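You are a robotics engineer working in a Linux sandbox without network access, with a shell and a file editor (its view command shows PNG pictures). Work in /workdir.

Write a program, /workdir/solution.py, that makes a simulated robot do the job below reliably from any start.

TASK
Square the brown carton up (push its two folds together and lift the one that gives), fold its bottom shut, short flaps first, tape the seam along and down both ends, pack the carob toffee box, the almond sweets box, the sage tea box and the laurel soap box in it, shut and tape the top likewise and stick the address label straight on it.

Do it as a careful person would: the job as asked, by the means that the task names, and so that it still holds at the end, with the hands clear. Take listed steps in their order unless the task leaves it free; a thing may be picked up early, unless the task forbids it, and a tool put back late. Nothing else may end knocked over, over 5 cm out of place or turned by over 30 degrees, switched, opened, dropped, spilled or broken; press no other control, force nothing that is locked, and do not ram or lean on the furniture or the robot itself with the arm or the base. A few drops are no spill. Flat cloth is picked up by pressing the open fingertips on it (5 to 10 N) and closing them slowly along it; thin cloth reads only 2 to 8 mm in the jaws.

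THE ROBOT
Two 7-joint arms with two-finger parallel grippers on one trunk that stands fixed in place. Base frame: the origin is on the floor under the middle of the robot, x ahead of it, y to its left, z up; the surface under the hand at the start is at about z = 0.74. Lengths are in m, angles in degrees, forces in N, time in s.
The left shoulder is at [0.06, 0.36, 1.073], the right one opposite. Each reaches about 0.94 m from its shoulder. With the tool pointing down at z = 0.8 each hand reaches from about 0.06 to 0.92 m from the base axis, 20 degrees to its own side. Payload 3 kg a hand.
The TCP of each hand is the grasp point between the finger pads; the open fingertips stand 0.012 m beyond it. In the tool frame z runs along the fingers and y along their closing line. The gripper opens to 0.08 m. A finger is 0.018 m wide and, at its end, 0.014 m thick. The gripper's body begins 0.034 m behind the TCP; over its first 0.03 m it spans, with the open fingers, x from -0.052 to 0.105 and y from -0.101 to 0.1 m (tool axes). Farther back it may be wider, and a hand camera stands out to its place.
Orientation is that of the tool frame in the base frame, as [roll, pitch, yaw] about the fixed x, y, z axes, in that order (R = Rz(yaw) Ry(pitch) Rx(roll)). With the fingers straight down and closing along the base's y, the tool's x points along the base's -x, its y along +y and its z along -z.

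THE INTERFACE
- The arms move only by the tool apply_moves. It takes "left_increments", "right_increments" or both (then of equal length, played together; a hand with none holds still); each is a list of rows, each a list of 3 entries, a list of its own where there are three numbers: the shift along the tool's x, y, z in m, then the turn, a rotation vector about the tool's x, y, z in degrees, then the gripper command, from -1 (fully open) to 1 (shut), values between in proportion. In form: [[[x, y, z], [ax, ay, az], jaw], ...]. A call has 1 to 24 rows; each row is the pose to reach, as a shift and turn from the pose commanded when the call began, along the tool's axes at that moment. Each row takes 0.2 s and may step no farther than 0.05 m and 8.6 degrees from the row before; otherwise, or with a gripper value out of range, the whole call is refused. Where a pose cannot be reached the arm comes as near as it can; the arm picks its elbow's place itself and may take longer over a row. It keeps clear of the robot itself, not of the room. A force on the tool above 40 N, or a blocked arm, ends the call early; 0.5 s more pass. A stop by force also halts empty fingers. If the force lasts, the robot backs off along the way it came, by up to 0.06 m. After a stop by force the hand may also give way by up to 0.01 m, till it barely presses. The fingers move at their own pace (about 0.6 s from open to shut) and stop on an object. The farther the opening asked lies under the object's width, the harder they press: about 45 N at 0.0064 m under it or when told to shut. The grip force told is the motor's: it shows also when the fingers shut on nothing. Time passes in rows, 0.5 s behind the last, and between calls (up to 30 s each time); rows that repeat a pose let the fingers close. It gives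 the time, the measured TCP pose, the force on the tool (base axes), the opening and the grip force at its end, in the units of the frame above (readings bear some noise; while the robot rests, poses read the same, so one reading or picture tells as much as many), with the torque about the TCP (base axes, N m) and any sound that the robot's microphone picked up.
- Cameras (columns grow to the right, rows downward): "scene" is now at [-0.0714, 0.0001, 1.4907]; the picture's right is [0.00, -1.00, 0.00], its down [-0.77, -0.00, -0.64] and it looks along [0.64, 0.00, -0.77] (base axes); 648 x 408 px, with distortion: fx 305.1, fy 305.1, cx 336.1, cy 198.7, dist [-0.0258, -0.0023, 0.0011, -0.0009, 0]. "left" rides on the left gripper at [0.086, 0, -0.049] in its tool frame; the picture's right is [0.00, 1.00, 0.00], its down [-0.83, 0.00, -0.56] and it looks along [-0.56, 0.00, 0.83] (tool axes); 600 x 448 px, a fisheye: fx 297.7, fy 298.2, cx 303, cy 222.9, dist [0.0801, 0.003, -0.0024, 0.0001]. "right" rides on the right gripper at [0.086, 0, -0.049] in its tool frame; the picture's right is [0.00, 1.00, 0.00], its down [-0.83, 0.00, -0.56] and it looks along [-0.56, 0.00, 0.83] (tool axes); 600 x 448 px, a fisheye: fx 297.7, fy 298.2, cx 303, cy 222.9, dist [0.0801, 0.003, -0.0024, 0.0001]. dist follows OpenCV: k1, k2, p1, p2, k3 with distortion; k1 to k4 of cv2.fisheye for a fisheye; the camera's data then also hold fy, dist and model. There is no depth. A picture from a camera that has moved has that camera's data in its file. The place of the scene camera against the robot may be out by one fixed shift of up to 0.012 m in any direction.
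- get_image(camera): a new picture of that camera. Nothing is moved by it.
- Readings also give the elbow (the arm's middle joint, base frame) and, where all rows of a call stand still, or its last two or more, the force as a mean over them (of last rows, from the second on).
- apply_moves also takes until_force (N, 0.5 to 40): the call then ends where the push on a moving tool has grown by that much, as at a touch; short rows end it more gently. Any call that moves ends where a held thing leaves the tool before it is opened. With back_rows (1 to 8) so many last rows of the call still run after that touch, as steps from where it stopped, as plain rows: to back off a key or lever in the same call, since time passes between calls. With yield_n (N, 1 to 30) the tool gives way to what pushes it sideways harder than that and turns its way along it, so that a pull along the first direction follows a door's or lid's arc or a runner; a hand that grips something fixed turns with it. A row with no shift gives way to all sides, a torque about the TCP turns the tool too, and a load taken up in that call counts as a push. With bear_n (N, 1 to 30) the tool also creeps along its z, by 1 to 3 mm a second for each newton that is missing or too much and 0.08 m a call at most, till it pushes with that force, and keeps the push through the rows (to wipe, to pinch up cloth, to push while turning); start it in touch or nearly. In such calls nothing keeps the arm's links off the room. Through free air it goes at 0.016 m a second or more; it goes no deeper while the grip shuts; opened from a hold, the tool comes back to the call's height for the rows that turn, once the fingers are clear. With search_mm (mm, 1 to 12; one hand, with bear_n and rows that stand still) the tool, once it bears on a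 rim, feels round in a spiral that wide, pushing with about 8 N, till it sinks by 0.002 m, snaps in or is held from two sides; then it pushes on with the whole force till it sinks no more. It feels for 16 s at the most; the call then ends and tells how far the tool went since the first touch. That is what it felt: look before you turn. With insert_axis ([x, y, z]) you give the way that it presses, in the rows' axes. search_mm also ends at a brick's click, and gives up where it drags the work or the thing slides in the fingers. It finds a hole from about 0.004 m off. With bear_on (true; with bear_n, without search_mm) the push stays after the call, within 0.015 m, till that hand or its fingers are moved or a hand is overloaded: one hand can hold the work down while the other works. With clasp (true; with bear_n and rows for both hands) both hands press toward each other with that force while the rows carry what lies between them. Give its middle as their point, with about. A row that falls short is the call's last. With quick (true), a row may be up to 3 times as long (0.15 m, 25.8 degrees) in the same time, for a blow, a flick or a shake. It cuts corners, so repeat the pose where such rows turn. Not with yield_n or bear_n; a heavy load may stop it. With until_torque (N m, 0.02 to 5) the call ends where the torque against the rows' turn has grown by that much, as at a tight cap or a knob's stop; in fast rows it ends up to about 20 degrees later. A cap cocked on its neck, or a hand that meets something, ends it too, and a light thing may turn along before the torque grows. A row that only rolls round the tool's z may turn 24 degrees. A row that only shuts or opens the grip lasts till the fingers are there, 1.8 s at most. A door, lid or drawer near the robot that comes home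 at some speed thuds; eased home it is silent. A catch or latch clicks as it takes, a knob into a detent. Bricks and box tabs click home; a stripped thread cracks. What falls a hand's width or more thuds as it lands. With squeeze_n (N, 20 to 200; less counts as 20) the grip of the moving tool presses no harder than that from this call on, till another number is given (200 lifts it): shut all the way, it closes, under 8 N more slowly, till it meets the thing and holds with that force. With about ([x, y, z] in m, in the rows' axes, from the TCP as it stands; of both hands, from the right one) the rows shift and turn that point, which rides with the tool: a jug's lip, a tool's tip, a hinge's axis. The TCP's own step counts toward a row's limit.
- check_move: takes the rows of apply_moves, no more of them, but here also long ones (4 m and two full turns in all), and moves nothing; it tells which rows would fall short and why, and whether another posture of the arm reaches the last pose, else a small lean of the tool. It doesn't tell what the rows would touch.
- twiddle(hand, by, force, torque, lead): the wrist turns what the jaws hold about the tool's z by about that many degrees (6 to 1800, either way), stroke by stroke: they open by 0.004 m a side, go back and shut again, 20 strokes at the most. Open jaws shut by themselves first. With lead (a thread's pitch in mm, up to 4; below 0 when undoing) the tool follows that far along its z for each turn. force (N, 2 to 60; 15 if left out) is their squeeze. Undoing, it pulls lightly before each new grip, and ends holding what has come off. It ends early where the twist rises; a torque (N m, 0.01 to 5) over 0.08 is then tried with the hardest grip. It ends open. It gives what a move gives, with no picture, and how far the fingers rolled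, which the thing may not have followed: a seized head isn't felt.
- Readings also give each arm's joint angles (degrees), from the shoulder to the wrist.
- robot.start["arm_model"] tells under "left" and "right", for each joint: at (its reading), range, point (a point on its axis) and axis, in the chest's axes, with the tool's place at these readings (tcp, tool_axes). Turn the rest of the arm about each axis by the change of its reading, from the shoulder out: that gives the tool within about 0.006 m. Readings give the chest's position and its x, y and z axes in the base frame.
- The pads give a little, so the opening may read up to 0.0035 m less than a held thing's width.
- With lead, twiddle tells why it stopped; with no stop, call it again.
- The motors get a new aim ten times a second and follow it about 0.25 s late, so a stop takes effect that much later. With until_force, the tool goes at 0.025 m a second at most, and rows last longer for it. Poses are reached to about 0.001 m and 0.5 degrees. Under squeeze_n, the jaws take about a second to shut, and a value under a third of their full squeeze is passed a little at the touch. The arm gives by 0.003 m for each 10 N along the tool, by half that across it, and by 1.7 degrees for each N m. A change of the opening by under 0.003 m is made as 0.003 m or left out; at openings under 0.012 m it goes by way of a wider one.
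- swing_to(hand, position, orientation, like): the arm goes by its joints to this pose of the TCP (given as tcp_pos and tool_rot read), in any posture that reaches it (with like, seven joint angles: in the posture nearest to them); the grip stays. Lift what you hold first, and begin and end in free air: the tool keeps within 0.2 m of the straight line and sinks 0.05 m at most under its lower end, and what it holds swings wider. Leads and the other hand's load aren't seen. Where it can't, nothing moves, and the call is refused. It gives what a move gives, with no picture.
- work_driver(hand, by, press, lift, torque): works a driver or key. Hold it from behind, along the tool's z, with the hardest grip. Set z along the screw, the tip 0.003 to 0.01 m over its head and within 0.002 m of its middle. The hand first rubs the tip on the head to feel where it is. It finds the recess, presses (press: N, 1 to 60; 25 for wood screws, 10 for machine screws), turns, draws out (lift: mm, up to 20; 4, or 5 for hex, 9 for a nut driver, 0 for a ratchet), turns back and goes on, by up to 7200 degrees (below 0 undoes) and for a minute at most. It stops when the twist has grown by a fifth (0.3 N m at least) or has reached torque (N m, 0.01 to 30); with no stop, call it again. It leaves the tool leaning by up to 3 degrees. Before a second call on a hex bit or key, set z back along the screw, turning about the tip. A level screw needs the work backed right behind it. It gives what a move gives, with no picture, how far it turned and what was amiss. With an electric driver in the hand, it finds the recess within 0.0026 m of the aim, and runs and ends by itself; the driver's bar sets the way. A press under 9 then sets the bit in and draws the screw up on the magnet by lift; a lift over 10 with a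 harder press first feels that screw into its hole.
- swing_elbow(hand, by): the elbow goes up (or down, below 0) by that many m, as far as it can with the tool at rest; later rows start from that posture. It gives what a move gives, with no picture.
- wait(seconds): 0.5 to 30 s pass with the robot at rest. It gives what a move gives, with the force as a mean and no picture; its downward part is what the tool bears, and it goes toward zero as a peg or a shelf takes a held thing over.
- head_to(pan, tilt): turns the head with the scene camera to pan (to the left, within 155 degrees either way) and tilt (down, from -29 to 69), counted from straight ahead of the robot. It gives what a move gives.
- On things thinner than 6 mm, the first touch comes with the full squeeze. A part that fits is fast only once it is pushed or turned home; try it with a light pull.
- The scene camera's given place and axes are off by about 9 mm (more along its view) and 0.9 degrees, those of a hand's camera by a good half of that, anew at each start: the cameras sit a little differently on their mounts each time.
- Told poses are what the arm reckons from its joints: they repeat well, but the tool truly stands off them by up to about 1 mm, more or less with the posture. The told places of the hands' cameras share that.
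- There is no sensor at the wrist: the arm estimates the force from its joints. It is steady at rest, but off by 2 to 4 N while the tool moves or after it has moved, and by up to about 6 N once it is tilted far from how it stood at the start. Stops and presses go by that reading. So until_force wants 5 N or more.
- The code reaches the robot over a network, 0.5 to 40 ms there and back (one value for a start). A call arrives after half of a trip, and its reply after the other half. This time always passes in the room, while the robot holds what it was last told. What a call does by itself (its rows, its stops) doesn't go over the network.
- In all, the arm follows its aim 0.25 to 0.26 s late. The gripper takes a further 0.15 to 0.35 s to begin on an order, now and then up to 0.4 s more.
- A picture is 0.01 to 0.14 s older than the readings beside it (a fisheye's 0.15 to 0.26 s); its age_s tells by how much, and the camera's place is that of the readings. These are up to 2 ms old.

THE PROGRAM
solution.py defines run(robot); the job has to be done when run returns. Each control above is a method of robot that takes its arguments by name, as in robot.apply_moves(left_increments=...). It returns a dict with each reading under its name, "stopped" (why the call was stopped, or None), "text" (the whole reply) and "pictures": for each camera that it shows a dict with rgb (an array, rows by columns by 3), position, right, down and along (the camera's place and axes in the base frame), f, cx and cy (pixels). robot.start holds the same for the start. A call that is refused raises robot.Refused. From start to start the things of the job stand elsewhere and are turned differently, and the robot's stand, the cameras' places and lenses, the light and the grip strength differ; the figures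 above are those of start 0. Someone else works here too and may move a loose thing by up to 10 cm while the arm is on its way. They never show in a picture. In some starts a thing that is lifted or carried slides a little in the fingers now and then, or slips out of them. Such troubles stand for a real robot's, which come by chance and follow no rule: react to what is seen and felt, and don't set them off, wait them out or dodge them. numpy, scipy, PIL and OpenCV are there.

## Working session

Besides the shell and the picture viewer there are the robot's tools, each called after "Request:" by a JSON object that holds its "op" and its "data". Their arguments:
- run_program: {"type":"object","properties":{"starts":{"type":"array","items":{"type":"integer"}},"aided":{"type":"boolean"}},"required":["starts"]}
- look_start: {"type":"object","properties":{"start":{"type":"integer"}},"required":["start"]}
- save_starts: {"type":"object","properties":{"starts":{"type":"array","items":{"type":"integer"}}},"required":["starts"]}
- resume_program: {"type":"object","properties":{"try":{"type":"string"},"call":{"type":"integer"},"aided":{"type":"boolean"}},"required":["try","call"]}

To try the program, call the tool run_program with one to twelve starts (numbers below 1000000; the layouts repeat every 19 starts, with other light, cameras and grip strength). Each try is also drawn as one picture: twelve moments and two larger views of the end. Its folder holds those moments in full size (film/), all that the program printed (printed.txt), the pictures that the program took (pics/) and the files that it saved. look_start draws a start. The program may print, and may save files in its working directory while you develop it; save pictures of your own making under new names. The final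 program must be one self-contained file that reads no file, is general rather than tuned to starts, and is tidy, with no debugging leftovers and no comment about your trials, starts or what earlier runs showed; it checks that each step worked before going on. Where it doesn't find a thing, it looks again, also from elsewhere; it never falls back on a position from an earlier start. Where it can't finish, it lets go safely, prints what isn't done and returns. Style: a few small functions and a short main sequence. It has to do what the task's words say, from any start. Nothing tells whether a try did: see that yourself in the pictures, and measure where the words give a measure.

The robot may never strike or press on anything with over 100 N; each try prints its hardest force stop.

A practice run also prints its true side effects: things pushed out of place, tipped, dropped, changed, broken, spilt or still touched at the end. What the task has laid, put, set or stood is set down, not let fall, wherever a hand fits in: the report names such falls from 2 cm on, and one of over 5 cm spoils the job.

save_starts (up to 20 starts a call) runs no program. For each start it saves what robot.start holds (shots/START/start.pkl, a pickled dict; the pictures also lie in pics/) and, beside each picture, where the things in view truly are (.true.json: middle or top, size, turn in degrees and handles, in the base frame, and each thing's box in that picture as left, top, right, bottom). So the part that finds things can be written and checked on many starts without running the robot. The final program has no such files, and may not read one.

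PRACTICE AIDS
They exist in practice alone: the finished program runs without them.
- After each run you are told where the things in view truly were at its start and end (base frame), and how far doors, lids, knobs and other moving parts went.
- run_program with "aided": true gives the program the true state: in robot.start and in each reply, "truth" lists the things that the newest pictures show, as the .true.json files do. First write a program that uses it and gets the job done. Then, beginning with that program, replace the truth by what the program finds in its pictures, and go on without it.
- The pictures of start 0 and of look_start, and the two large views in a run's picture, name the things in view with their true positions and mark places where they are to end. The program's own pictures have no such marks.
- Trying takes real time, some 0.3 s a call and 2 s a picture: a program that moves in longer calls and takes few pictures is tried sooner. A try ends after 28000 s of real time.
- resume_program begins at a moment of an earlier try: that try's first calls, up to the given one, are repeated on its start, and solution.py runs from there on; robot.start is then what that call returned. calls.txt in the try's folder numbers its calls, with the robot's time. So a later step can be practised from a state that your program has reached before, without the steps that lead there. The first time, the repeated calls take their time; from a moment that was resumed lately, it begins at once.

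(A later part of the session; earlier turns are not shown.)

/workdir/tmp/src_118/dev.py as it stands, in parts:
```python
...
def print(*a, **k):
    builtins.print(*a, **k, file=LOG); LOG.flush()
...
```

Request:
{"op": "run_program", "data": {"starts": [128,147,110,111,112,113,114,115,116,117,118,119]}}

```text
start 128: the program ran to its end; ended at 1164 s after 728 calls; force stops 0; side effects: none; picture: runs/118_start128/film.png
truly, at the start (base frame, m): brown carton middle [0.35, -0.18, 0.742], turned -91.0 degrees; carob toffee box middle [0.302, -0.003, 0.756], turned 175.0 degrees; brown carton inside top [0.31, -0.179, 0.818], turned -91.0 degrees; almond sweets box middle [0.3, 0.11, 0.758], turned 141.0 degrees; sage tea box middle [0.419, -0.008, 0.76], turned -133.0 degrees; laurel soap box middle [0.436, 0.149, 0.755], turned -95.0 degrees; address label middle [0.547, 0.091, 0.815], turned -108.0 degrees; label feeder middle [0.571, 0.083, 0.777], turned -108.0 degrees; brown carton back top flap middle [0.433, -0.33, 0.751], turned to 0.0 degrees (shut 90.0, open 0.0); leaflet middle [0.674, -0.242, 0.873], turned -102.0 degrees; brown carton back wall middle [0.349, -0.329, 0.751], turned to 178.0 degrees (shut 90.0, open 0.0); brown carton front top flap middle [0.434, -0.18, 0.742], turned to 0.0 degrees (shut 90.0, open 0.0); brown carton left top flap middle [0.43, -0.155, 0.748], turned to 0.0 degrees (shut 90.0, open 0.0); brown carton left wall middle [0.35, -0.154, 0.748], turned to 2.0 degrees (shut 90.0, open 0.0); brown carton back bottom flap middle [0.265, -0.329, 0.751], turned to 0.0 degrees (shut 90.0, open 0.0); brown carton front bottom flap middle [0.266, -0.179, 0.742], turned to 0.0 degrees (shut 90.0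, open 0.0)
truly, at the end (base frame, m): brown carton middle [0.293, -0.062, 0.787], turned 60.0 degrees; address label middle [0.393, -0.118, 0.836], turned 149.0 degrees; red tape gun middle [0.479, -0.645, 0.769], turned 11.0 degrees
truly, parts that move: brown carton back top flap turns from 90 (shut) to 0 (open) degrees: 0 at the start, -66.9 to 90.3 on the way, 90.2 at the end; brown carton back wall turns from 90 (shut) to 0 (open) degrees: 178 at the start, 46 to 178 on the way, 92.5 at the end; brown carton front top flap turns from 90 (shut) to 0 (open) degrees: 0 at the start, -68.9 to 90.3 on the way, 90.2 at the end; brown carton left top flap turns from 90 (shut) to 0 (open) degrees: 0 at the start, 0 to 92.7 on the way, 89.9 at the end; brown carton left wall turns from 90 (shut) to 0 (open) degrees: 2 at the start, 2 to 134 on the way, 87.5 at the end; brown carton back bottom flap turns from 90 (shut) to 0 (open) degrees: 0 at the start, -45.9 to 90.3 on the way, 90 at the end; brown carton front bottom flap turns from 90 (shut) to 0 (open) degrees: 0 at the start, -45.1 to 90.3 on the way, 90 at the end; brown carton left bottom flap turns from 90 (shut) to 0 (open) degrees: 0 at the start, 0 to 107.5 on the way, 89.7 at the end
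a move was stopped (stopped in row 3 (left hand): the held thing left the tool; the commanded pose is now the measured one)

start 147: the program ran to its end; ended at 1115 s after 683 calls; force stops 0; side effects: none; picture: runs/118_start147/film.png
truly, at the start (base frame, m): brown carton middle [0.35, -0.18, 0.742], turned -91.0 degrees; carob toffee box middle [0.302, -0.003, 0.756], turned 175.0 degrees; brown carton inside top [0.31, -0.179, 0.818], turned -91.0 degrees; almond sweets box middle [0.3, 0.11, 0.758], turned 141.0 degrees; sage tea box middle [0.419, -0.008, 0.76], turned -133.0 degrees; laurel soap box middle [0.436, 0.149, 0.755], turned -95.0 degrees; address label middle [0.547, 0.091, 0.815], turned -108.0 degrees; label feeder middle [0.571, 0.083, 0.777], turned -108.0 degrees; leaflet middle [0.674, -0.242, 0.873], turned -102.0 degrees; brown carton back top flap middle [0.433, -0.33, 0.751], turned to 0.0 degrees (shut 90.0, open 0.0); brown carton front top flap middle [0.434, -0.18, 0.742], turned to 0.0 degrees (shut 90.0, open 0.0); brown carton back wall middle [0.349, -0.329, 0.751], turned to 178.0 degrees (shut 90.0, open 0.0); brown carton left top flap middle [0.43, -0.155, 0.748], turned to 0.0 degrees (shut 90.0, open 0.0); brown carton left wall middle [0.35, -0.154, 0.748], turned to 2.0 degrees (shut 90.0, open 0.0); brown carton back bottom flap middle [0.265, -0.329, 0.751], turned to 0.0 degrees (shut 90.0, open 0.0); brown carton left bottom flap middle [0.27, -0.154, 0.748], turned to 0.0 degrees (shut 90.0, open 0.0)
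truly, at the end (base frame, m): brown carton middle [0.282, -0.072, 0.787], turned 58.0 degrees; address label middle [0.381, -0.129, 0.835], turned 149.0 degrees; red tape gun middle [0.475, -0.643, 0.769], turned 11.0 degrees
truly, parts that move: brown carton back top flap turns from 90 (shut) to 0 (open) degrees: 0 at the start, -68.3 to 90.3 on the way, 90.3 at the end; brown carton front top flap turns from 90 (shut) to 0 (open) degrees: 0 at the start, -73 to 90.3 on the way, 90.3 at the end; brown carton back wall turns from 90 (shut) to 0 (open) degrees: 178 at the start, 46.3 to 178 on the way, 92.5 at the end; brown carton left top flap turns from 90 (shut) to 0 (open) degrees: 0 at the start, 0 to 92.7 on the way, 90 at the end; brown carton left wall turns from 90 (shut) to 0 (open) degrees: 2 at the start, 2 to 133.7 on the way, 87.5 at the end; brown carton back bottom flap turns from 90 (shut) to 0 (open) degrees: 0 at the start, -45.5 to 90.3 on the way, 90 at the end; brown carton left bottom flap turns from 90 (shut) to 0 (open) degrees: 0 at the start, 0 to 109.2 on the way, 89.7 at the end; brown carton front bottom flap turns from 90 (shut) to 0 (open) degrees: 0 at the start, -45.2 to 90.3 on the way, 90 at the end
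a move was stopped (stopped in row 6 (left hand): the held thing left the tool; the commanded pose is now the measured one)

start 110: the program ran to its end; ended at 1038 s after 639 calls; force stops 0; side effects: none; picture: runs/118_start110/film.png
truly, at the start (base frame, m): brown carton middle [0.39, -0.27, 0.742], turned -105.0 degrees; carob toffee box middle [0.43, 0.043, 0.756], turned 35.0 degrees; brown carton inside top [0.351, -0.26, 0.818], turned -105.0 degrees; almond sweets box middle [0.3, 0.066, 0.758], turned -98.0 degrees; sage tea box middle [0.474, 0.188, 0.76], turned -8.0 degrees; laurel soap box middle [0.409, -0.061, 0.755], turned 44.0 degrees; address label middle [0.586, -0.063, 0.815], turned -90.0 degrees; brown carton back top flap middle [0.432, -0.437, 0.751], turned to 0.0 degrees (shut 90.0, open 0.0); brown carton front top flap middle [0.47, -0.292, 0.742], turned to 0.0 degrees (shut 90.0, open 0.0); brown carton left top flap middle [0.473, -0.267, 0.748], turned to 0.0 degrees (shut 90.0, open 0.0); brown carton back wall middle [0.351, -0.415, 0.751], turned to 178.0 degrees (shut 90.0, open 0.0); red tape gun middle [0.525, -0.621, 0.769], turned 22.0 degrees; brown carton left wall middle [0.396, -0.246, 0.748], turned to 2.0 degrees (shut 90.0, open 0.0); label feeder middle [0.612, -0.063, 0.777], turned -90.0 degrees; brown carton back bottom flap middle [0.27, -0.393, 0.751], turned to 0.0 degrees (shut 90.0, open 0.0); leaflet middle [0.823, -0.364, 0.873], turned -95.0 degrees
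truly, at the end (base frame, m): brown carton middle [0.399, -0.219, 0.787], turned 39.0 degrees; address label middle [0.475, -0.303, 0.835], turned 129.0 degrees; brown carton back top flap middle [0.477, -0.305, 0.833], turned to 90.2 degrees (shut 90.0, open 0.0); brown carton left top flap middle [0.4, -0.316, 0.829], turned to 89.9 degrees (shut 90.0, open 0.0); red tape gun middle [0.528, -0.62, 0.769], turned 23.0 degrees; brown carton back wall middle [0.501, -0.334, 0.787], turned to 92.5 degrees (shut 90.0, open 0.0); brown carton left wall middle [0.371, -0.341, 0.787], turned to 87.5 degrees (shut 90.0, open 0.0); brown carton front top flap middle [0.423, -0.249, 0.833], turned to 90.2 degrees (shut 90.0, open 0.0); brown carton right top flap middle [0.5, -0.238, 0.829], turned to 89.9 degrees (shut 90.0, open 0.0)
truly, parts that move: brown carton back top flap turns from 90 (shut) to 0 (open) degrees: 0 at the start, -62.5 to 90.3 on the way, 90.2 at the end; brown carton front top flap turns from 90 (shut) to 0 (open) degrees: 0 at the start, -63.5 to 90.3 on the way, 90.2 at the end; brown carton left top flap turns from 90 (shut) to 0 (open) degrees: 0 at the start, 0 to 91.7 on the way, 89.9 at the end; brown carton back wall turns from 90 (shut) to 0 (open) degrees: 178 at the start, 45.8 to 178 on the way, 92.5 at the end; brown carton left wall turns from 90 (shut) to 0 (open) degrees: 2 at the start, 2 to 134.2 on the way, 87.5 at the end; brown carton back bottom flap turns from 90 (shut) to 0 (open) degrees: 0 at the start, -45.4 to 90.3 on the way, 90 at the end; brown carton front bottom flap turns from 90 (shut) to 0 (open) degrees: 0 at the start, -45 to 90.3 on the way, 90 at the end; brown carton left bottom flap turns from 90 (shut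) to 0 (open) degrees: 0 at the start, 0 to 106.9 on the way, 89.7 at the end
the carob toffee box is not in the hand

start 111: the program ran to its end; ended at 1045 s after 656 calls; force stops 0; side effects: none; picture: runs/118_start111/film.png
truly, at the start (base frame, m): brown carton middle [0.419, -0.182, 0.742], turned 21.0 degrees; carob toffee box middle [0.34, 0.122, 0.756], turned -116.0 degrees; brown carton inside top [0.434, -0.219, 0.818], turned 21.0 degrees; almond sweets box middle [0.372, 0.275, 0.758], turned -60.0 degrees; sage tea box middle [0.535, 0.131, 0.76], turned -4.0 degrees; laurel soap box middle [0.437, 0.084, 0.755], turned 119.0 degrees; address label middle [0.493, 0.287, 0.815], turned -57.0 degrees; label feeder middle [0.515, 0.301, 0.777], turned -57.0 degrees; brown carton back bottom flap middle [0.589, -0.207, 0.751], turned to 0.0 degrees (shut 90.0, open 0.0); brown carton front bottom flap middle [0.449, -0.26, 0.742], turned to 0.0 degrees (shut 90.0, open 0.0); brown carton left bottom flap middle [0.425, -0.266, 0.748], turned to 0.0 degrees (shut 90.0, open 0.0); red tape gun middle [0.6, -0.468, 0.769], turned -8.0 degrees; brown carton back top flap middle [0.53, -0.05, 0.751], turned to 0.0 degrees (shut 90.0, open 0.0); leaflet middle [0.766, -0.085, 0.873], turned -72.0 degrees; brown carton back wall middle [0.56, -0.129, 0.751], turned to 178.0 degrees (shut 90.0, open 0.0); brown carton left wall middle [0.396, -0.191, 0.748], turned to 2.0 degrees (shut 90.0, open 0.0)
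truly, at the end (base frame, m): brown carton middle [0.406, -0.1, 0.787], turned 38.0 degrees; address label middle [0.482, -0.189, 0.835], turned 128.0 degrees; red tape gun middle [0.606, -0.468, 0.769], turned -7.0 degrees; label feeder middle [0.515, 0.301, 0.777], turned -57.0 degrees; brown carton back top flap middle [0.481, -0.188, 0.833], turned to 90.3 degrees (shut 90.0, open 0.0); brown carton left top flap middle [0.404, -0.197, 0.829], turned to 89.9 degrees (shut 90.0, open 0.0)
truly, parts that move: brown carton back bottom flap turns from 90 (shut) to 0 (open) degrees: 0 at the start, -45.2 to 90.3 on the way, 90 at the end; brown carton front bottom flap turns from 90 (shut) to 0 (open) degrees: 0 at the start, -45 to 90.3 on the way, 90 at the end; brown carton left bottom flap turns from 90 (shut) to 0 (open) degrees: 0 at the start, 0 to 107.5 on the way, 89.7 at the end; brown carton back top flap turns from 90 (shut) to 0 (open) degrees: 0 at the start, -69.5 to 90.3 on the way, 90.3 at the end; brown carton back wall turns from 90 (shut) to 0 (open) degrees: 178 at the start, 46.5 to 178 on the way, 92.5 at the end; brown carton left wall turns from 90 (shut) to 0 (open) degrees: 2 at the start, 2 to 133.5 on the way, 87.5 at the end; brown carton left top flap turns from 90 (shut) to 0 (open) degrees: 0 at the start, 0 to 91.5 on the way, 89.9 at the end; brown carton front top flap turns from 90 (shut) to 0 (open) degrees: 0 at the start, -67.4 to 90.3 on the way, 90.2 at the end

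start 112: the program ran to its end; ended at 1129 s after 700 calls; force stops 0; side effects: none; picture: runs/118_start112/film.png
truly, at the start (base frame, m): brown carton middle [0.445, -0.275, 0.742], turned -10.0 degrees; carob toffee box middle [0.316, -0.119, 0.756], turned -73.0 degrees; brown carton inside top [0.439, -0.314, 0.818], turned -10.0 degrees; almond sweets box middle [0.314, 0.08, 0.758], turned -41.0 degrees; sage tea box middle [0.409, -0.029, 0.76], turned -81.0 degrees; laurel soap box middle [0.425, 0.098, 0.755], turned 120.0 degrees; address label middle [0.558, -0.043, 0.815], turned -103.0 degrees; label feeder middle [0.583, -0.049, 0.777], turned -103.0 degrees; brown carton back bottom flap middle [0.579, -0.383, 0.751], turned to 0.0 degrees (shut 90.0, open 0.0); brown carton front bottom flap middle [0.431, -0.358, 0.742], turned to 0.0 degrees (shut 90.0, open 0.0); red tape gun middle [0.512, -0.633, 0.769], turned 11.0 degrees; brown carton left bottom flap middle [0.407, -0.35, 0.748], turned to 0.0 degrees (shut 90.0, open 0.0); brown carton back wall middle [0.593, -0.301, 0.751], turned to 178.0 degrees (shut 90.0, open 0.0); brown carton left wall middle [0.421, -0.271, 0.748], turned to 2.0 degrees (shut 90.0, open 0.0); brown carton back top flap middle [0.607, -0.218, 0.751], turned to 0.0 degrees (shut 90.0, open 0.0); brown carton right top flap middle [0.631, -0.226, 0.744], turned to -0.0 degrees (shut 90.0, open 0.0)
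truly, at the end (base frame, m): brown carton middle [0.396, -0.213, 0.787], turned 41.0 degrees; address label middle [0.478, -0.296, 0.835], turned 130.0 degrees; brown carton back top flap middle [0.477, -0.296, 0.833], turned to 90.2 degrees (shut 90.0, open 0.0); brown carton left top flap middle [0.401, -0.31, 0.829], turned to 89.9 degrees (shut 90.0, open 0.0); red tape gun middle [0.516, -0.631, 0.769], turned 12.0 degrees; brown carton back wall middle [0.502, -0.324, 0.787], turned to 92.5 degrees (shut 90.0, open 0.0); brown carton left wall middle [0.373, -0.336, 0.787], turned to 87.5 degrees (shut 90.0, open 0.0); brown carton front top flap middle [0.421, -0.242, 0.833], turned to 90.2 degrees (shut 90.0, open 0.0); brown carton right top flap middle [0.498, -0.228, 0.829], turned to 89.9 degrees (shut 90.0, open 0.0)
truly, parts that move: brown carton back bottom flap turns from 90 (shut) to 0 (open) degrees: 0 at the start, -45.8 to 90.3 on the way, 90 at the end; brown carton front bottom flap turns from 90 (shut) to 0 (open) degrees: 0 at the start, -45.6 to 90.3 on the way, 90 at the end; brown carton left bottom flap turns from 90 (shut) to 0 (open) degrees: 0 at the start, -0.4 to 106.1 on the way, 89.7 at the end; brown carton back wall turns from 90 (shut) to 0 (open) degrees: 178 at the start, 46.6 to 178 on the way, 92.5 at the end; brown carton left wall turns from 90 (shut) to 0 (open) degrees: 2 at the start, 2 to 133.4 on the way, 87.5 at the end; brown carton back top flap turns from 90 (shut) to 0 (open) degrees: 0 at the start, -63.8 to 90.3 on the way, 90.2 at the end; brown carton right top flap turns from 90 (shut) to 0 (open) degrees: -0 at the start, -0 to 90 on the way, 89.9 at the end; brown carton left top flap turns from 90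 (shut) to 0 (open) degrees: 0 at the start, 0 to 92.4 on the way, 89.9 at the end
a move was stopped (stopped in row 9 (right hand): the force on the tool changed by as much as was asked; the commanded pose now lies on the row's line, as far along as the tool got)
the arms find no way to their next place

start 113: the program ran to its end; ended at 1171 s after 727 calls; force stops 0; side effects: none; picture: runs/118_start113/film.png
truly, at the start (base frame, m): brown carton middle [0.532, -0.261, 0.742], turned -42.0 degrees; carob toffee box middle [0.454, -0.063, 0.756], turned -156.0 degrees; brown carton inside top [0.506, -0.29, 0.818], turned -42.0 degrees; almond sweets box middle [0.413, 0.045, 0.758], turned 173.0 degrees; sage tea box middle [0.566, -0.042, 0.76], turned -150.0 degrees; laurel soap box middle [0.522, 0.07, 0.755], turned -30.0 degrees; address label middle [0.695, 0.067, 0.815], turned -116.0 degrees; label feeder middle [0.718, 0.055, 0.777], turned -116.0 degrees; brown carton left bottom flap middle [0.46, -0.303, 0.748], turned to 0.0 degrees (shut 90.0, open 0.0); brown carton front bottom flap middle [0.476, -0.323, 0.742], turned to 0.0 degrees (shut 90.0, open 0.0); brown carton left wall middle [0.514, -0.244, 0.748], turned to 2.0 degrees (shut 90.0, open 0.0); brown carton back bottom flap middle [0.587, -0.424, 0.751], turned to 0.0 degrees (shut 90.0, open 0.0); brown carton back wall middle [0.643, -0.362, 0.751], turned to 178.0 degrees (shut 90.0, open 0.0); brown carton left top flap middle [0.568, -0.185, 0.748], turned to 0.0 degrees (shut 90.0, open 0.0); brown carton front top flap middle [0.589, -0.199, 0.742], turned to 0.0 degrees (shut 90.0, open 0.0); brown carton back top flap middle [0.7, -0.3,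 0.751], turned to 0.0 degrees (shut 90.0, open 0.0)
truly, at the end (base frame, m): brown carton middle [0.4, -0.102, 0.787], turned 38.0 degrees; address label middle [0.475, -0.189, 0.835], turned 128.0 degrees; red tape gun middle [0.554, -0.564, 0.769], turned 9.0 degrees; brown carton back top flap middle [0.476, -0.189, 0.833], turned to 90.1 degrees (shut 90.0, open 0.0); brown carton left top flap middle [0.399, -0.198, 0.829], turned to 89.9 degrees (shut 90.0, open 0.0)
truly, parts that move: brown carton left bottom flap turns from 90 (shut) to 0 (open) degrees: 0 at the start, -0.3 to 107.5 on the way, 89.7 at the end; brown carton front bottom flap turns from 90 (shut) to 0 (open) degrees: 0 at the start, -45 to 90.3 on the way, 90 at the end; brown carton left wall turns from 90 (shut) to 0 (open) degrees: 2 at the start, 2 to 133.7 on the way, 87.6 at the end; brown carton back bottom flap turns from 90 (shut) to 0 (open) degrees: 0 at the start, -45.4 to 90.3 on the way, 90 at the end; brown carton back wall turns from 90 (shut) to 0 (open) degrees: 178 at the start, 46.3 to 178 on the way, 92.4 at the end; brown carton left top flap turns from 90 (shut) to 0 (open) degrees: 0 at the start, 0 to 91.1 on the way, 89.9 at the end; brown carton front top flap turns from 90 (shut) to 0 (open) degrees: 0 at the start, -64.5 to 90.3 on the way, 90.2 at the end; brown carton back top flap turns from 90 (shut) to 0 (open) degrees: 0 at the start, -63.8 to 90.1 on the way, 90.1 at the end
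a move was stopped (stopped in row 1 (left hand): the held thing left the tool; the commanded pose is now the measured one)
the laurel soap box is not in the hand

start 114: the program ran to its end; ended at 1009 s after 635 calls; force stops 0; side effects: none; picture: runs/118_start114/film.png
truly, at the start (base frame, m): brown carton middle [0.557, -0.233, 0.742], turned -113.0 degrees; carob toffee box middle [0.452, -0.058, 0.756], turned -88.0 degrees; brown carton inside top [0.52, -0.218, 0.818], turned -113.0 degrees; almond sweets box middle [0.396, 0.173, 0.758], turned 113.0 degrees; sage tea box middle [0.393, 0.041, 0.76], turned 93.0 degrees; laurel soap box middle [0.5, 0.209, 0.755], turned 101.0 degrees; address label middle [0.648, 0.0, 0.815], turned -116.0 degrees; label feeder middle [0.671, -0.011, 0.777], turned -116.0 degrees; brown carton back wall middle [0.499, -0.371, 0.751], turned to 178.0 degrees (shut 90.0, open 0.0); brown carton back top flap middle [0.576, -0.404, 0.751], turned to 0.0 degrees (shut 90.0, open 0.0); brown carton back bottom flap middle [0.421, -0.339, 0.751], turned to 0.0 degrees (shut 90.0, open 0.0); brown carton front top flap middle [0.634, -0.266, 0.742], turned to 0.0 degrees (shut 90.0, open 0.0); brown carton left wall middle [0.567, -0.21, 0.748], turned to 2.0 degrees (shut 90.0, open 0.0); brown carton left top flap middle [0.64, -0.241, 0.748], turned to 0.0 degrees (shut 90.0, open 0.0); brown carton front bottom flap middle [0.48, -0.2, 0.742], turned to 0.0 degrees (shut 90.0, open 0.0); brown carton left bottom flap middle [0.493, -0.179, 0.748], turned to 0.0 degrees (shut 90.0, open 0.0)
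truly, at the end (base frame, m): brown carton middle [0.406, -0.158, 0.787], turned 42.0 degrees; address label middle [0.49, -0.236, 0.835], turned 132.0 degrees; red tape gun middle [0.546, -0.635, 0.769], turned -7.0 degrees; brown carton left top flap middle [0.411, -0.255, 0.829], turned to 89.9 degrees (shut 90.0, open 0.0); brown carton back top flap middle [0.488, -0.24, 0.833], turned to 90.2 degrees (shut 90.0, open 0.0); brown carton back wall middle [0.513, -0.269, 0.787], turned to 92.5 degrees (shut 90.0, open 0.0); brown carton left wall middle [0.384, -0.282, 0.787], turned to 87.5 degrees (shut 90.0, open 0.0); brown carton front top flap middle [0.432, -0.187, 0.833], turned to 90.2 degrees (shut 90.0, open 0.0)
truly, parts that move: brown carton back wall turns from 90 (shut) to 0 (open) degrees: 178 at the start, 45.5 to 178 on the way, 92.5 at the end; brown carton back top flap turns from 90 (shut) to 0 (open) degrees: 0 at the start, -64.8 to 90.3 on the way, 90.2 at the end; brown carton back bottom flap turns from 90 (shut) to 0 (open) degrees: 0 at the start, -45.6 to 90.3 on the way, 90 at the end; brown carton front top flap turns from 90 (shut) to 0 (open) degrees: 0 at the start, -60.3 to 90.3 on the way, 90.2 at the end; brown carton left wall turns from 90 (shut) to 0 (open) degrees: 2 at the start, 2 to 134.5 on the way, 87.5 at the end; brown carton left top flap turns from 90 (shut) to 0 (open) degrees: 0 at the start, 0 to 92 on the way, 89.9 at the end; brown carton front bottom flap turns from 90 (shut) to 0 (open) degrees: 0 at the start, -44.9 to 90.3 on the way, 90 at the end; brown carton left bottom flap turns from 90 (shut) to 0 (open) degrees: 0 at the start, 0 to 106.7 on the way, 89.7 at the end

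start 115: the program ran to its end; ended at 1070 s after 671 calls; force stops 0; side effects: none; picture: runs/118_start115/film.png
truly, at the start (base frame, m): brown carton middle [0.614, -0.239, 0.742], turned -81.0 degrees; carob toffee box middle [0.423, -0.016, 0.756], turned -120.0 degrees; brown carton inside top [0.575, -0.245, 0.818], turned -81.0 degrees; almond sweets box middle [0.442, 0.165, 0.758], turned -138.0 degrees; sage tea box middle [0.55, -0.044, 0.76], turned -77.0 degrees; laurel soap box middle [0.436, -0.268, 0.755], turned -51.0 degrees; address label middle [0.669, -0.048, 0.815], turned -91.0 degrees; brown carton back bottom flap middle [0.555, -0.4, 0.751], turned to 0.0 degrees (shut 90.0, open 0.0); brown carton back wall middle [0.638, -0.387, 0.751], turned to 178.0 degrees (shut 90.0, open 0.0); brown carton front bottom flap middle [0.531, -0.252, 0.742], turned to 0.0 degrees (shut 90.0, open 0.0); brown carton left bottom flap middle [0.531, -0.227, 0.748], turned to 0.0 degrees (shut 90.0, open 0.0); brown carton left wall middle [0.61, -0.214, 0.748], turned to 2.0 degrees (shut 90.0, open 0.0); brown carton back top flap middle [0.721, -0.373, 0.751], turned to 0.0 degrees (shut 90.0, open 0.0); red tape gun middle [0.573, -0.596, 0.769], turned -10.0 degrees; label feeder middle [0.695, -0.048, 0.777], turned -91.0 degrees; brown carton front top flap middle [0.697, -0.226, 0.742], turned to 0.0 degrees (shut 90.0, open 0.0)
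truly, at the end (base frame, m): brown carton middle [0.445, -0.18, 0.787], turned 31.0 degrees; address label middle [0.474, -0.213, 0.835], turned 120.0 degrees; brown carton back top flap middle [0.509, -0.276, 0.833], turned to 90.2 degrees (shut 90.0, open 0.0); brown carton left top flap middle [0.431, -0.275, 0.829], turned to 89.9 degrees (shut 90.0, open 0.0); red tape gun middle [0.578, -0.597, 0.769], turned -10.0 degrees; brown carton back wall middle [0.529, -0.309, 0.787], turned to 92.4 degrees (shut 90.0, open 0.0); brown carton left wall middle [0.399, -0.296, 0.787], turned to 87.6 degrees (shut 90.0, open 0.0); brown carton front top flap middle [0.464, -0.212, 0.833], turned to 90.3 degrees (shut 90.0, open 0.0); brown carton right top flap middle [0.542, -0.213, 0.829], turned to 89.9 degrees (shut 90.0, open 0.0)
truly, parts that move: brown carton back bottom flap turns from 90 (shut) to 0 (open) degrees: 0 at the start, -45.5 to 90.3 on the way, 90 at the end; brown carton back wall turns from 90 (shut) to 0 (open) degrees: 178 at the start, 46.3 to 178 on the way, 92.4 at the end; brown carton front bottom flap turns from 90 (shut) to 0 (open) degrees: 0 at the start, -45.1 to 90.3 on the way, 90 at the end; brown carton left bottom flap turns from 90 (shut) to 0 (open) degrees: 0 at the start, 0 to 107.2 on the way, 89.7 at the end; brown carton left wall turns from 90 (shut) to 0 (open) degrees: 2 at the start, 2 to 133.7 on the way, 87.6 at the end; brown carton back top flap turns from 90 (shut) to 0 (open) degrees: 0 at the start, -65.6 to 90.3 on the way, 90.2 at the end; brown carton front top flap turns from 90 (shut) to 0 (open) degrees: 0 at the start, -59.5 to 90.3 on the way, 90.3 at the end; brown carton left top flap turns from 90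 (shut) to 0 (open) degrees: 0 at the start, 0 to 91.7 on the way, 89.9 at the end

start 116: the program ran to its end; ended at 1129 s after 718 calls; force stops 0; side effects: none; picture: runs/118_start116/film.png
truly, at the start (base frame, m): brown carton middle [0.405, -0.175, 0.742], turned -90.0 degrees; carob toffee box middle [0.333, -0.025, 0.756], turned -179.0 degrees; brown carton inside top [0.365, -0.175, 0.818], turned -90.0 degrees; almond sweets box middle [0.368, 0.108, 0.758], turned 166.0 degrees; sage tea box middle [0.503, -0.034, 0.76], turned -175.0 degrees; laurel soap box middle [0.39, 0.211, 0.755], turned 57.0 degrees; address label middle [0.535, 0.08, 0.815], turned -90.0 degrees; label feeder middle [0.561, 0.08, 0.777], turned -90.0 degrees; brown carton back top flap middle [0.489, -0.325, 0.751], turned to 0.0 degrees (shut 90.0, open 0.0); leaflet middle [0.809, -0.25, 0.873], turned -90.0 degrees; brown carton back wall middle [0.405, -0.325, 0.751], turned to 178.0 degrees (shut 90.0, open 0.0); brown carton front top flap middle [0.489, -0.175, 0.742], turned to 0.0 degrees (shut 90.0, open 0.0); brown carton left top flap middle [0.485, -0.15, 0.748], turned to 0.0 degrees (shut 90.0, open 0.0); red tape gun middle [0.444, -0.556, 0.769], turned 10.0 degrees; brown carton left wall middle [0.405, -0.15, 0.748], turned to 2.0 degrees (shut 90.0, open 0.0); brown carton back bottom flap middle [0.321, -0.325, 0.751], turned to 0.0 degrees (shut 90.0, open 0.0)
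truly, at the end (base frame, m): brown carton middle [0.396, -0.166, 0.787], turned 40.0 degrees; address label middle [0.475, -0.251, 0.835], turned 130.0 degrees; red tape gun middle [0.451, -0.556, 0.769], turned 12.0 degrees; brown carton back top flap middle [0.475, -0.251, 0.833], turned to 90.2 degrees (shut 90.0, open 0.0); brown carton left top flap middle [0.398, -0.263, 0.829], turned to 89.9 degrees (shut 90.0, open 0.0); brown carton back wall middle [0.5, -0.28, 0.787], turned to 92.5 degrees (shut 90.0, open 0.0); brown carton left wall middle [0.37, -0.289, 0.787], turned to 87.5 degrees (shut 90.0, open 0.0); brown carton front top flap middle [0.42, -0.196, 0.833], turned to 90.2 degrees (shut 90.0, open 0.0); brown carton right top flap middle [0.497, -0.183, 0.829], turned to 89.9 degrees (shut 90.0, open 0.0)
truly, parts that move: brown carton back top flap turns from 90 (shut) to 0 (open) degrees: 0 at the start, -68.5 to 90.3 on the way, 90.2 at the end; brown carton back wall turns from 90 (shut) to 0 (open) degrees: 178 at the start, 45.5 to 178 on the way, 92.5 at the end; brown carton front top flap turns from 90 (shut) to 0 (open) degrees: 0 at the start, -63.6 to 90.3 on the way, 90.2 at the end; brown carton left top flap turns from 90 (shut) to 0 (open) degrees: 0 at the start, 0 to 92.4 on the way, 89.9 at the end; brown carton left wall turns from 90 (shut) to 0 (open) degrees: 2 at the start, 2 to 134.5 on the way, 87.5 at the end; brown carton back bottom flap turns from 90 (shut) to 0 (open) degrees: 0 at the start, -46.1 to 90.3 on the way, 90 at the end; brown carton front bottom flap turns from 90 (shut) to 0 (open) degrees: 0 at the start, -45.4 to 90.3 on the way, 90 at the end; brown carton left bottom flap turns from 90 (shut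) to 0 (open) degrees: 0 at the start, -0.4 to 107.8 on the way, 89.7 at the end
a move was stopped (stopped in row 5 (left hand): the held thing left the tool; the commanded pose is now the measured one)
a move was stopped (stopped in row 4 (left hand): the held thing left the tool; the commanded pose is now the measured one)

start 117: the program ran to its end; ended at 1088 s after 667 calls; force stops 0; side effects: none; picture: runs/118_start117/film.png
truly, at the start (base frame, m): brown carton middle [0.405, -0.175, 0.742], turned -90.0 degrees; carob toffee box middle [0.282, -0.033, 0.756], turned -5.0 degrees; brown carton inside top [0.365, -0.175, 0.818], turned -90.0 degrees; almond sweets box middle [0.29, 0.152, 0.758], turned -76.0 degrees; sage tea box middle [0.442, 0.012, 0.76], turned -52.0 degrees; laurel soap box middle [0.468, 0.212, 0.755], turned -92.0 degrees; address label middle [0.535, 0.08, 0.815], turned -90.0 degrees; label feeder middle [0.561, 0.08, 0.777], turned -90.0 degrees; brown carton back top flap middle [0.489, -0.325, 0.751], turned to 0.0 degrees (shut 90.0, open 0.0); leaflet middle [0.809, -0.25, 0.873], turned -90.0 degrees; brown carton back wall middle [0.405, -0.325, 0.751], turned to 178.0 degrees (shut 90.0, open 0.0); brown carton front top flap middle [0.489, -0.175, 0.742], turned to 0.0 degrees (shut 90.0, open 0.0); brown carton left top flap middle [0.485, -0.15, 0.748], turned to 0.0 degrees (shut 90.0, open 0.0); red tape gun middle [0.444, -0.556, 0.769], turned 10.0 degrees; brown carton left wall middle [0.405, -0.15, 0.748], turned to 2.0 degrees (shut 90.0, open 0.0); brown carton back bottom flap middle [0.321, -0.325, 0.751], turned to 0.0 degrees (shut 90.0, open 0.0)
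truly, at the end (base frame, m): brown carton middle [0.419, -0.141, 0.787], turned 34.0 degrees; address label middle [0.484, -0.236, 0.835], turned 124.0 degrees; red tape gun middle [0.447, -0.554, 0.769], turned 11.0 degrees; brown carton back top flap middle [0.489, -0.233, 0.833], turned to 90.2 degrees (shut 90.0, open 0.0); brown carton left top flap middle [0.411, -0.237, 0.829], turned to 89.9 degrees (shut 90.0, open 0.0); brown carton back wall middle [0.51, -0.265, 0.787], turned to 92.6 degrees (shut 90.0, open 0.0); brown carton left wall middle [0.38, -0.26, 0.787], turned to 87.4 degrees (shut 90.0, open 0.0)
truly, parts that move: brown carton back top flap turns from 90 (shut) to 0 (open) degrees: 0 at the start, -64.4 to 90.3 on the way, 90.2 at the end; brown carton back wall turns from 90 (shut) to 0 (open) degrees: 178 at the start, 46.4 to 178 on the way, 92.6 at the end; brown carton front top flap turns from 90 (shut) to 0 (open) degrees: 0 at the start, -63.6 to 90.2 on the way, 90.2 at the end; brown carton left top flap turns from 90 (shut) to 0 (open) degrees: 0 at the start, 0 to 93.2 on the way, 89.9 at the end; brown carton left wall turns from 90 (shut) to 0 (open) degrees: 2 at the start, 2 to 133.6 on the way, 87.4 at the end; brown carton back bottom flap turns from 90 (shut) to 0 (open) degrees: 0 at the start, -45.4 to 90.3 on the way, 90 at the end; brown carton front bottom flap turns from 90 (shut) to 0 (open) degrees: 0 at the start, -44.4 to 90.3 on the way, 90 at the end; brown carton left bottom flap turns from 90 (shut) to 0 (open) degrees: 0 at the start, -0.2 to 107.4 on the way, 89.7 at the end

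start 118: the program ran to its end; ended at 1069 s after 669 calls; force stops 0; side effects: none; picture: runs/118_start118/film.png
truly, at the start (base frame, m): brown carton middle [0.405, -0.125, 0.742], turned -90.0 degrees; carob toffee box middle [0.296, 0.278, 0.756], turned 166.0 degrees; brown carton inside top [0.365, -0.125, 0.818], turned -90.0 degrees; almond sweets box middle [0.301, 0.123, 0.758], turned -172.0 degrees; sage tea box middle [0.426, 0.055, 0.76], turned -107.0 degrees; laurel soap box middle [0.419, 0.171, 0.755], turned 22.0 degrees; address label middle [0.535, 0.13, 0.815], turned -90.0 degrees; leaflet middle [0.809, -0.2, 0.873], turned -90.0 degrees; brown carton back top flap middle [0.489, -0.275, 0.751], turned to 0.0 degrees (shut 90.0, open 0.0); label feeder middle [0.561, 0.13, 0.777], turned -90.0 degrees; brown carton front top flap middle [0.489, -0.125, 0.742], turned to 0.0 degrees (shut 90.0, open 0.0); brown carton back wall middle [0.405, -0.275, 0.751], turned to 178.0 degrees (shut 90.0, open 0.0); brown carton left top flap middle [0.485, -0.1, 0.748], turned to 0.0 degrees (shut 90.0, open 0.0); red tape gun middle [0.444, -0.506, 0.769], turned 10.0 degrees; brown carton left wall middle [0.405, -0.1, 0.748], turned to 2.0 degrees (shut 90.0, open 0.0); brown carton back bottom flap middle [0.321, -0.275, 0.751], turned to 0.0 degrees (shut 90.0, open 0.0)
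truly, at the end (base frame, m): brown carton middle [0.389, -0.136, 0.787], turned 48.0 degrees; address label middle [0.475, -0.21, 0.835], turned 137.0 degrees; red tape gun middle [0.45, -0.506, 0.769], turned 11.0 degrees; brown carton left top flap middle [0.405, -0.232, 0.829], turned to 89.9 degrees (shut 90.0, open 0.0); brown carton back top flap middle [0.479, -0.209, 0.833], turned to 90.3 degrees (shut 90.0, open 0.0); brown carton left wall middle [0.38, -0.261, 0.787], turned to 87.5 degrees (shut 90.0, open 0.0); brown carton back wall middle [0.507, -0.235, 0.787], turned to 92.5 degrees (shut 90.0, open 0.0)
truly, parts that move: brown carton back top flap turns from 90 (shut) to 0 (open) degrees: 0 at the start, -71.8 to 90.3 on the way, 90.3 at the end; brown carton front top flap turns from 90 (shut) to 0 (open) degrees: 0 at the start, -66.8 to 90.3 on the way, 90.3 at the end; brown carton back wall turns from 90 (shut) to 0 (open) degrees: 178 at the start, 45.7 to 178 on the way, 92.5 at the end; brown carton left top flap turns from 90 (shut) to 0 (open) degrees: 0 at the start, 0 to 91 on the way, 89.9 at the end; brown carton left wall turns from 90 (shut) to 0 (open) degrees: 2 at the start, 2 to 134.3 on the way, 87.5 at the end; brown carton back bottom flap turns from 90 (shut) to 0 (open) degrees: 0 at the start, -45.1 to 90.3 on the way, 90 at the end; brown carton front bottom flap turns from 90 (shut) to 0 (open) degrees: 0 at the start, -45 to 90.3 on the way, 90 at the end; brown carton left bottom flap turns from 90 (shut) to 0 (open) degrees: 0 at the start, 0 to 107.4 on the way, 89.7 at the end

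start 119: the program ran to its end; ended at 1032 s after 635 calls; force stops 0; side effects: none; picture: runs/118_start119/film.png
truly, at the start (base frame, m): brown carton middle [0.362, -0.209, 0.742], turned -68.0 degrees; carob toffee box middle [0.306, 0.054, 0.756], turned 44.0 degrees; brown carton inside top [0.326, -0.223, 0.818], turned -68.0 degrees; almond sweets box middle [0.49, 0.23, 0.758], turned 71.0 degrees; sage tea box middle [0.429, -0.015, 0.76], turned 95.0 degrees; laurel soap box middle [0.456, 0.093, 0.755], turned 122.0 degrees; address label middle [0.593, 0.069, 0.815], turned -79.0 degrees; brown carton back top flap middle [0.496, -0.316, 0.751], turned to 0.0 degrees (shut 90.0, open 0.0); brown carton back wall middle [0.419, -0.348, 0.751], turned to 178.0 degrees (shut 90.0, open 0.0); red tape gun middle [0.459, -0.529, 0.769], turned 6.0 degrees; label feeder middle [0.619, 0.074, 0.777], turned -79.0 degrees; brown carton back bottom flap middle [0.341, -0.379, 0.751], turned to 0.0 degrees (shut 90.0, open 0.0); brown carton front top flap middle [0.44, -0.177, 0.742], turned to 0.0 degrees (shut 90.0, open 0.0); brown carton left top flap middle [0.427, -0.155, 0.748], turned to 0.0 degrees (shut 90.0, open 0.0); leaflet middle [0.828, -0.277, 0.873], turned -84.0 degrees; brown carton left wall middle [0.353, -0.185, 0.748], turned to 2.0 degrees (shut 90.0, open 0.0)
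truly, at the end (base frame, m): brown carton middle [0.407, -0.097, 0.787], turned 37.0 degrees; address label middle [0.483, -0.181, 0.835], turned 129.0 degrees; red tape gun middle [0.465, -0.53, 0.769], turned 7.0 degrees; brown carton back top flap middle [0.481, -0.186, 0.833], turned to 90.3 degrees (shut 90.0, open 0.0); brown carton left top flap middle [0.404, -0.194, 0.829], turned to 89.9 degrees (shut 90.0, open 0.0)
truly, parts that move: brown carton back top flap turns from 90 (shut) to 0 (open) degrees: 0 at the start, -66.8 to 90.3 on the way, 90.3 at the end; brown carton back wall turns from 90 (shut) to 0 (open) degrees: 178 at the start, 45.2 to 178 on the way, 92.4 at the end; brown carton back bottom flap turns from 90 (shut) to 0 (open) degrees: 0 at the start, -45.4 to 90.3 on the way, 90 at the end; brown carton front top flap turns from 90 (shut) to 0 (open) degrees: 0 at the start, -61.2 to 90.3 on the way, 90.3 at the end; brown carton left top flap turns from 90 (shut) to 0 (open) degrees: 0 at the start, 0 to 90.5 on the way, 89.9 at the end; brown carton left wall turns from 90 (shut) to 0 (open) degrees: 2 at the start, 2 to 134.8 on the way, 87.6 at the end; brown carton front bottom flap turns from 90 (shut) to 0 (open) degrees: 0 at the start, -44.7 to 90.3 on the way, 90 at the end; brown carton left bottom flap turns from 90 (shut) to 0 (open) degrees: 0 at the start, -0.3 to 107.8 on the way, 89.7 at the end
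```

```bash
cd /workdir && for s in 128 147 110 111 112 113 114 115 116 117 118 119; do echo "== $s: $(cat runs/118_start$s/printed.txt | tr '\n' '|')"; done; ls runs/118_start128 runs/118_start128/film; ls runs/118_start128/pics | tail -8; cat tmp/mont.py; python3 -c "
from PIL import Image; print(Image.open('runs/118_start128/film.png').size)"
```

```text
== 128: a move was stopped (stopped in row 3 (left hand): the held thing left the tool; the commanded pose is now the measured one)|
== 147: a move was stopped (stopped in row 6 (left hand): the held thing left the tool; the commanded pose is now the measured one)|
== 110: the carob toffee box is not in the hand|
== 111: 
== 112: a move was stopped (stopped in row 9 (right hand): the force on the tool changed by as much as was asked; the commanded pose now lies on the row's line, as far along as the tool got)|the arms find no way to their next place|
== 113: a move was stopped (stopped in row 1 (left hand): the held thing left the tool; the commanded pose is now the measured one)|the laurel soap box is not in the hand|
== 114: 
== 115: 
== 116: a move was stopped (stopped in row 5 (left hand): the held thing left the tool; the commanded pose is now the measured one)|a move was stopped (stopped in row 4 (left hand): the held thing left the tool; the commanded pose is now the measured one)|
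== 117: 
== 118: 
== 119: 
runs/118_start128:
calls.txt
film
film.png
pics
printed.txt
solution.py

runs/118_start128/film:
00_0s.png
01_66s.png
02_204s.png
03_360s.png
04_459s.png
05_612s.png
06_694s.png
07_873s.png
08_911s.png
09_938s.png
10_1068s.png
11_1164s.png
757_left.json
757_left.png
758_right.json
758_right.png
759_scene.json
759_scene.png
760_right.json
760_right.png
import sys,cv2,numpy as np
def mont(files,out,cols=3,scale=1.0,crop=None):
    ims=[cv2.imread(f) for f in files]
    if crop: ims=[i[crop[1]:crop[3],crop[0]:crop[2]] for i in ims]
    ims=[cv2.resize(i,None,fx=scale,fy=scale,interpolation=cv2.INTER_AREA if scale<1 else cv2.INTER_CUBIC) for i in ims]
    H=max(i.shape[0] for i in ims);W=max(i.shape[1] for i in ims)
    o=np.zeros((H*((len(ims)+cols-1)//cols),W*min(cols,len(ims)),3),np.uint8)
    for k,(i,f) in enumerate(zip(ims,files)):
        i=i.copy();cv2.putText(i,f.split('/')[-1][:-4],(4,14),0,.45,(0,0,255),1)
        o[k//cols*H:k//cols*H+i.shape[0],k%cols*W:k%cols*W+i.shape[1]]=i
    cv2.imwrite(out,o)
if __name__=='__main__':
    mont(sys.argv[3:],'/workdir/tmp/a.jpg',int(sys.argv[1]),float(sys.argv[2]))
(1280, 1000)
```

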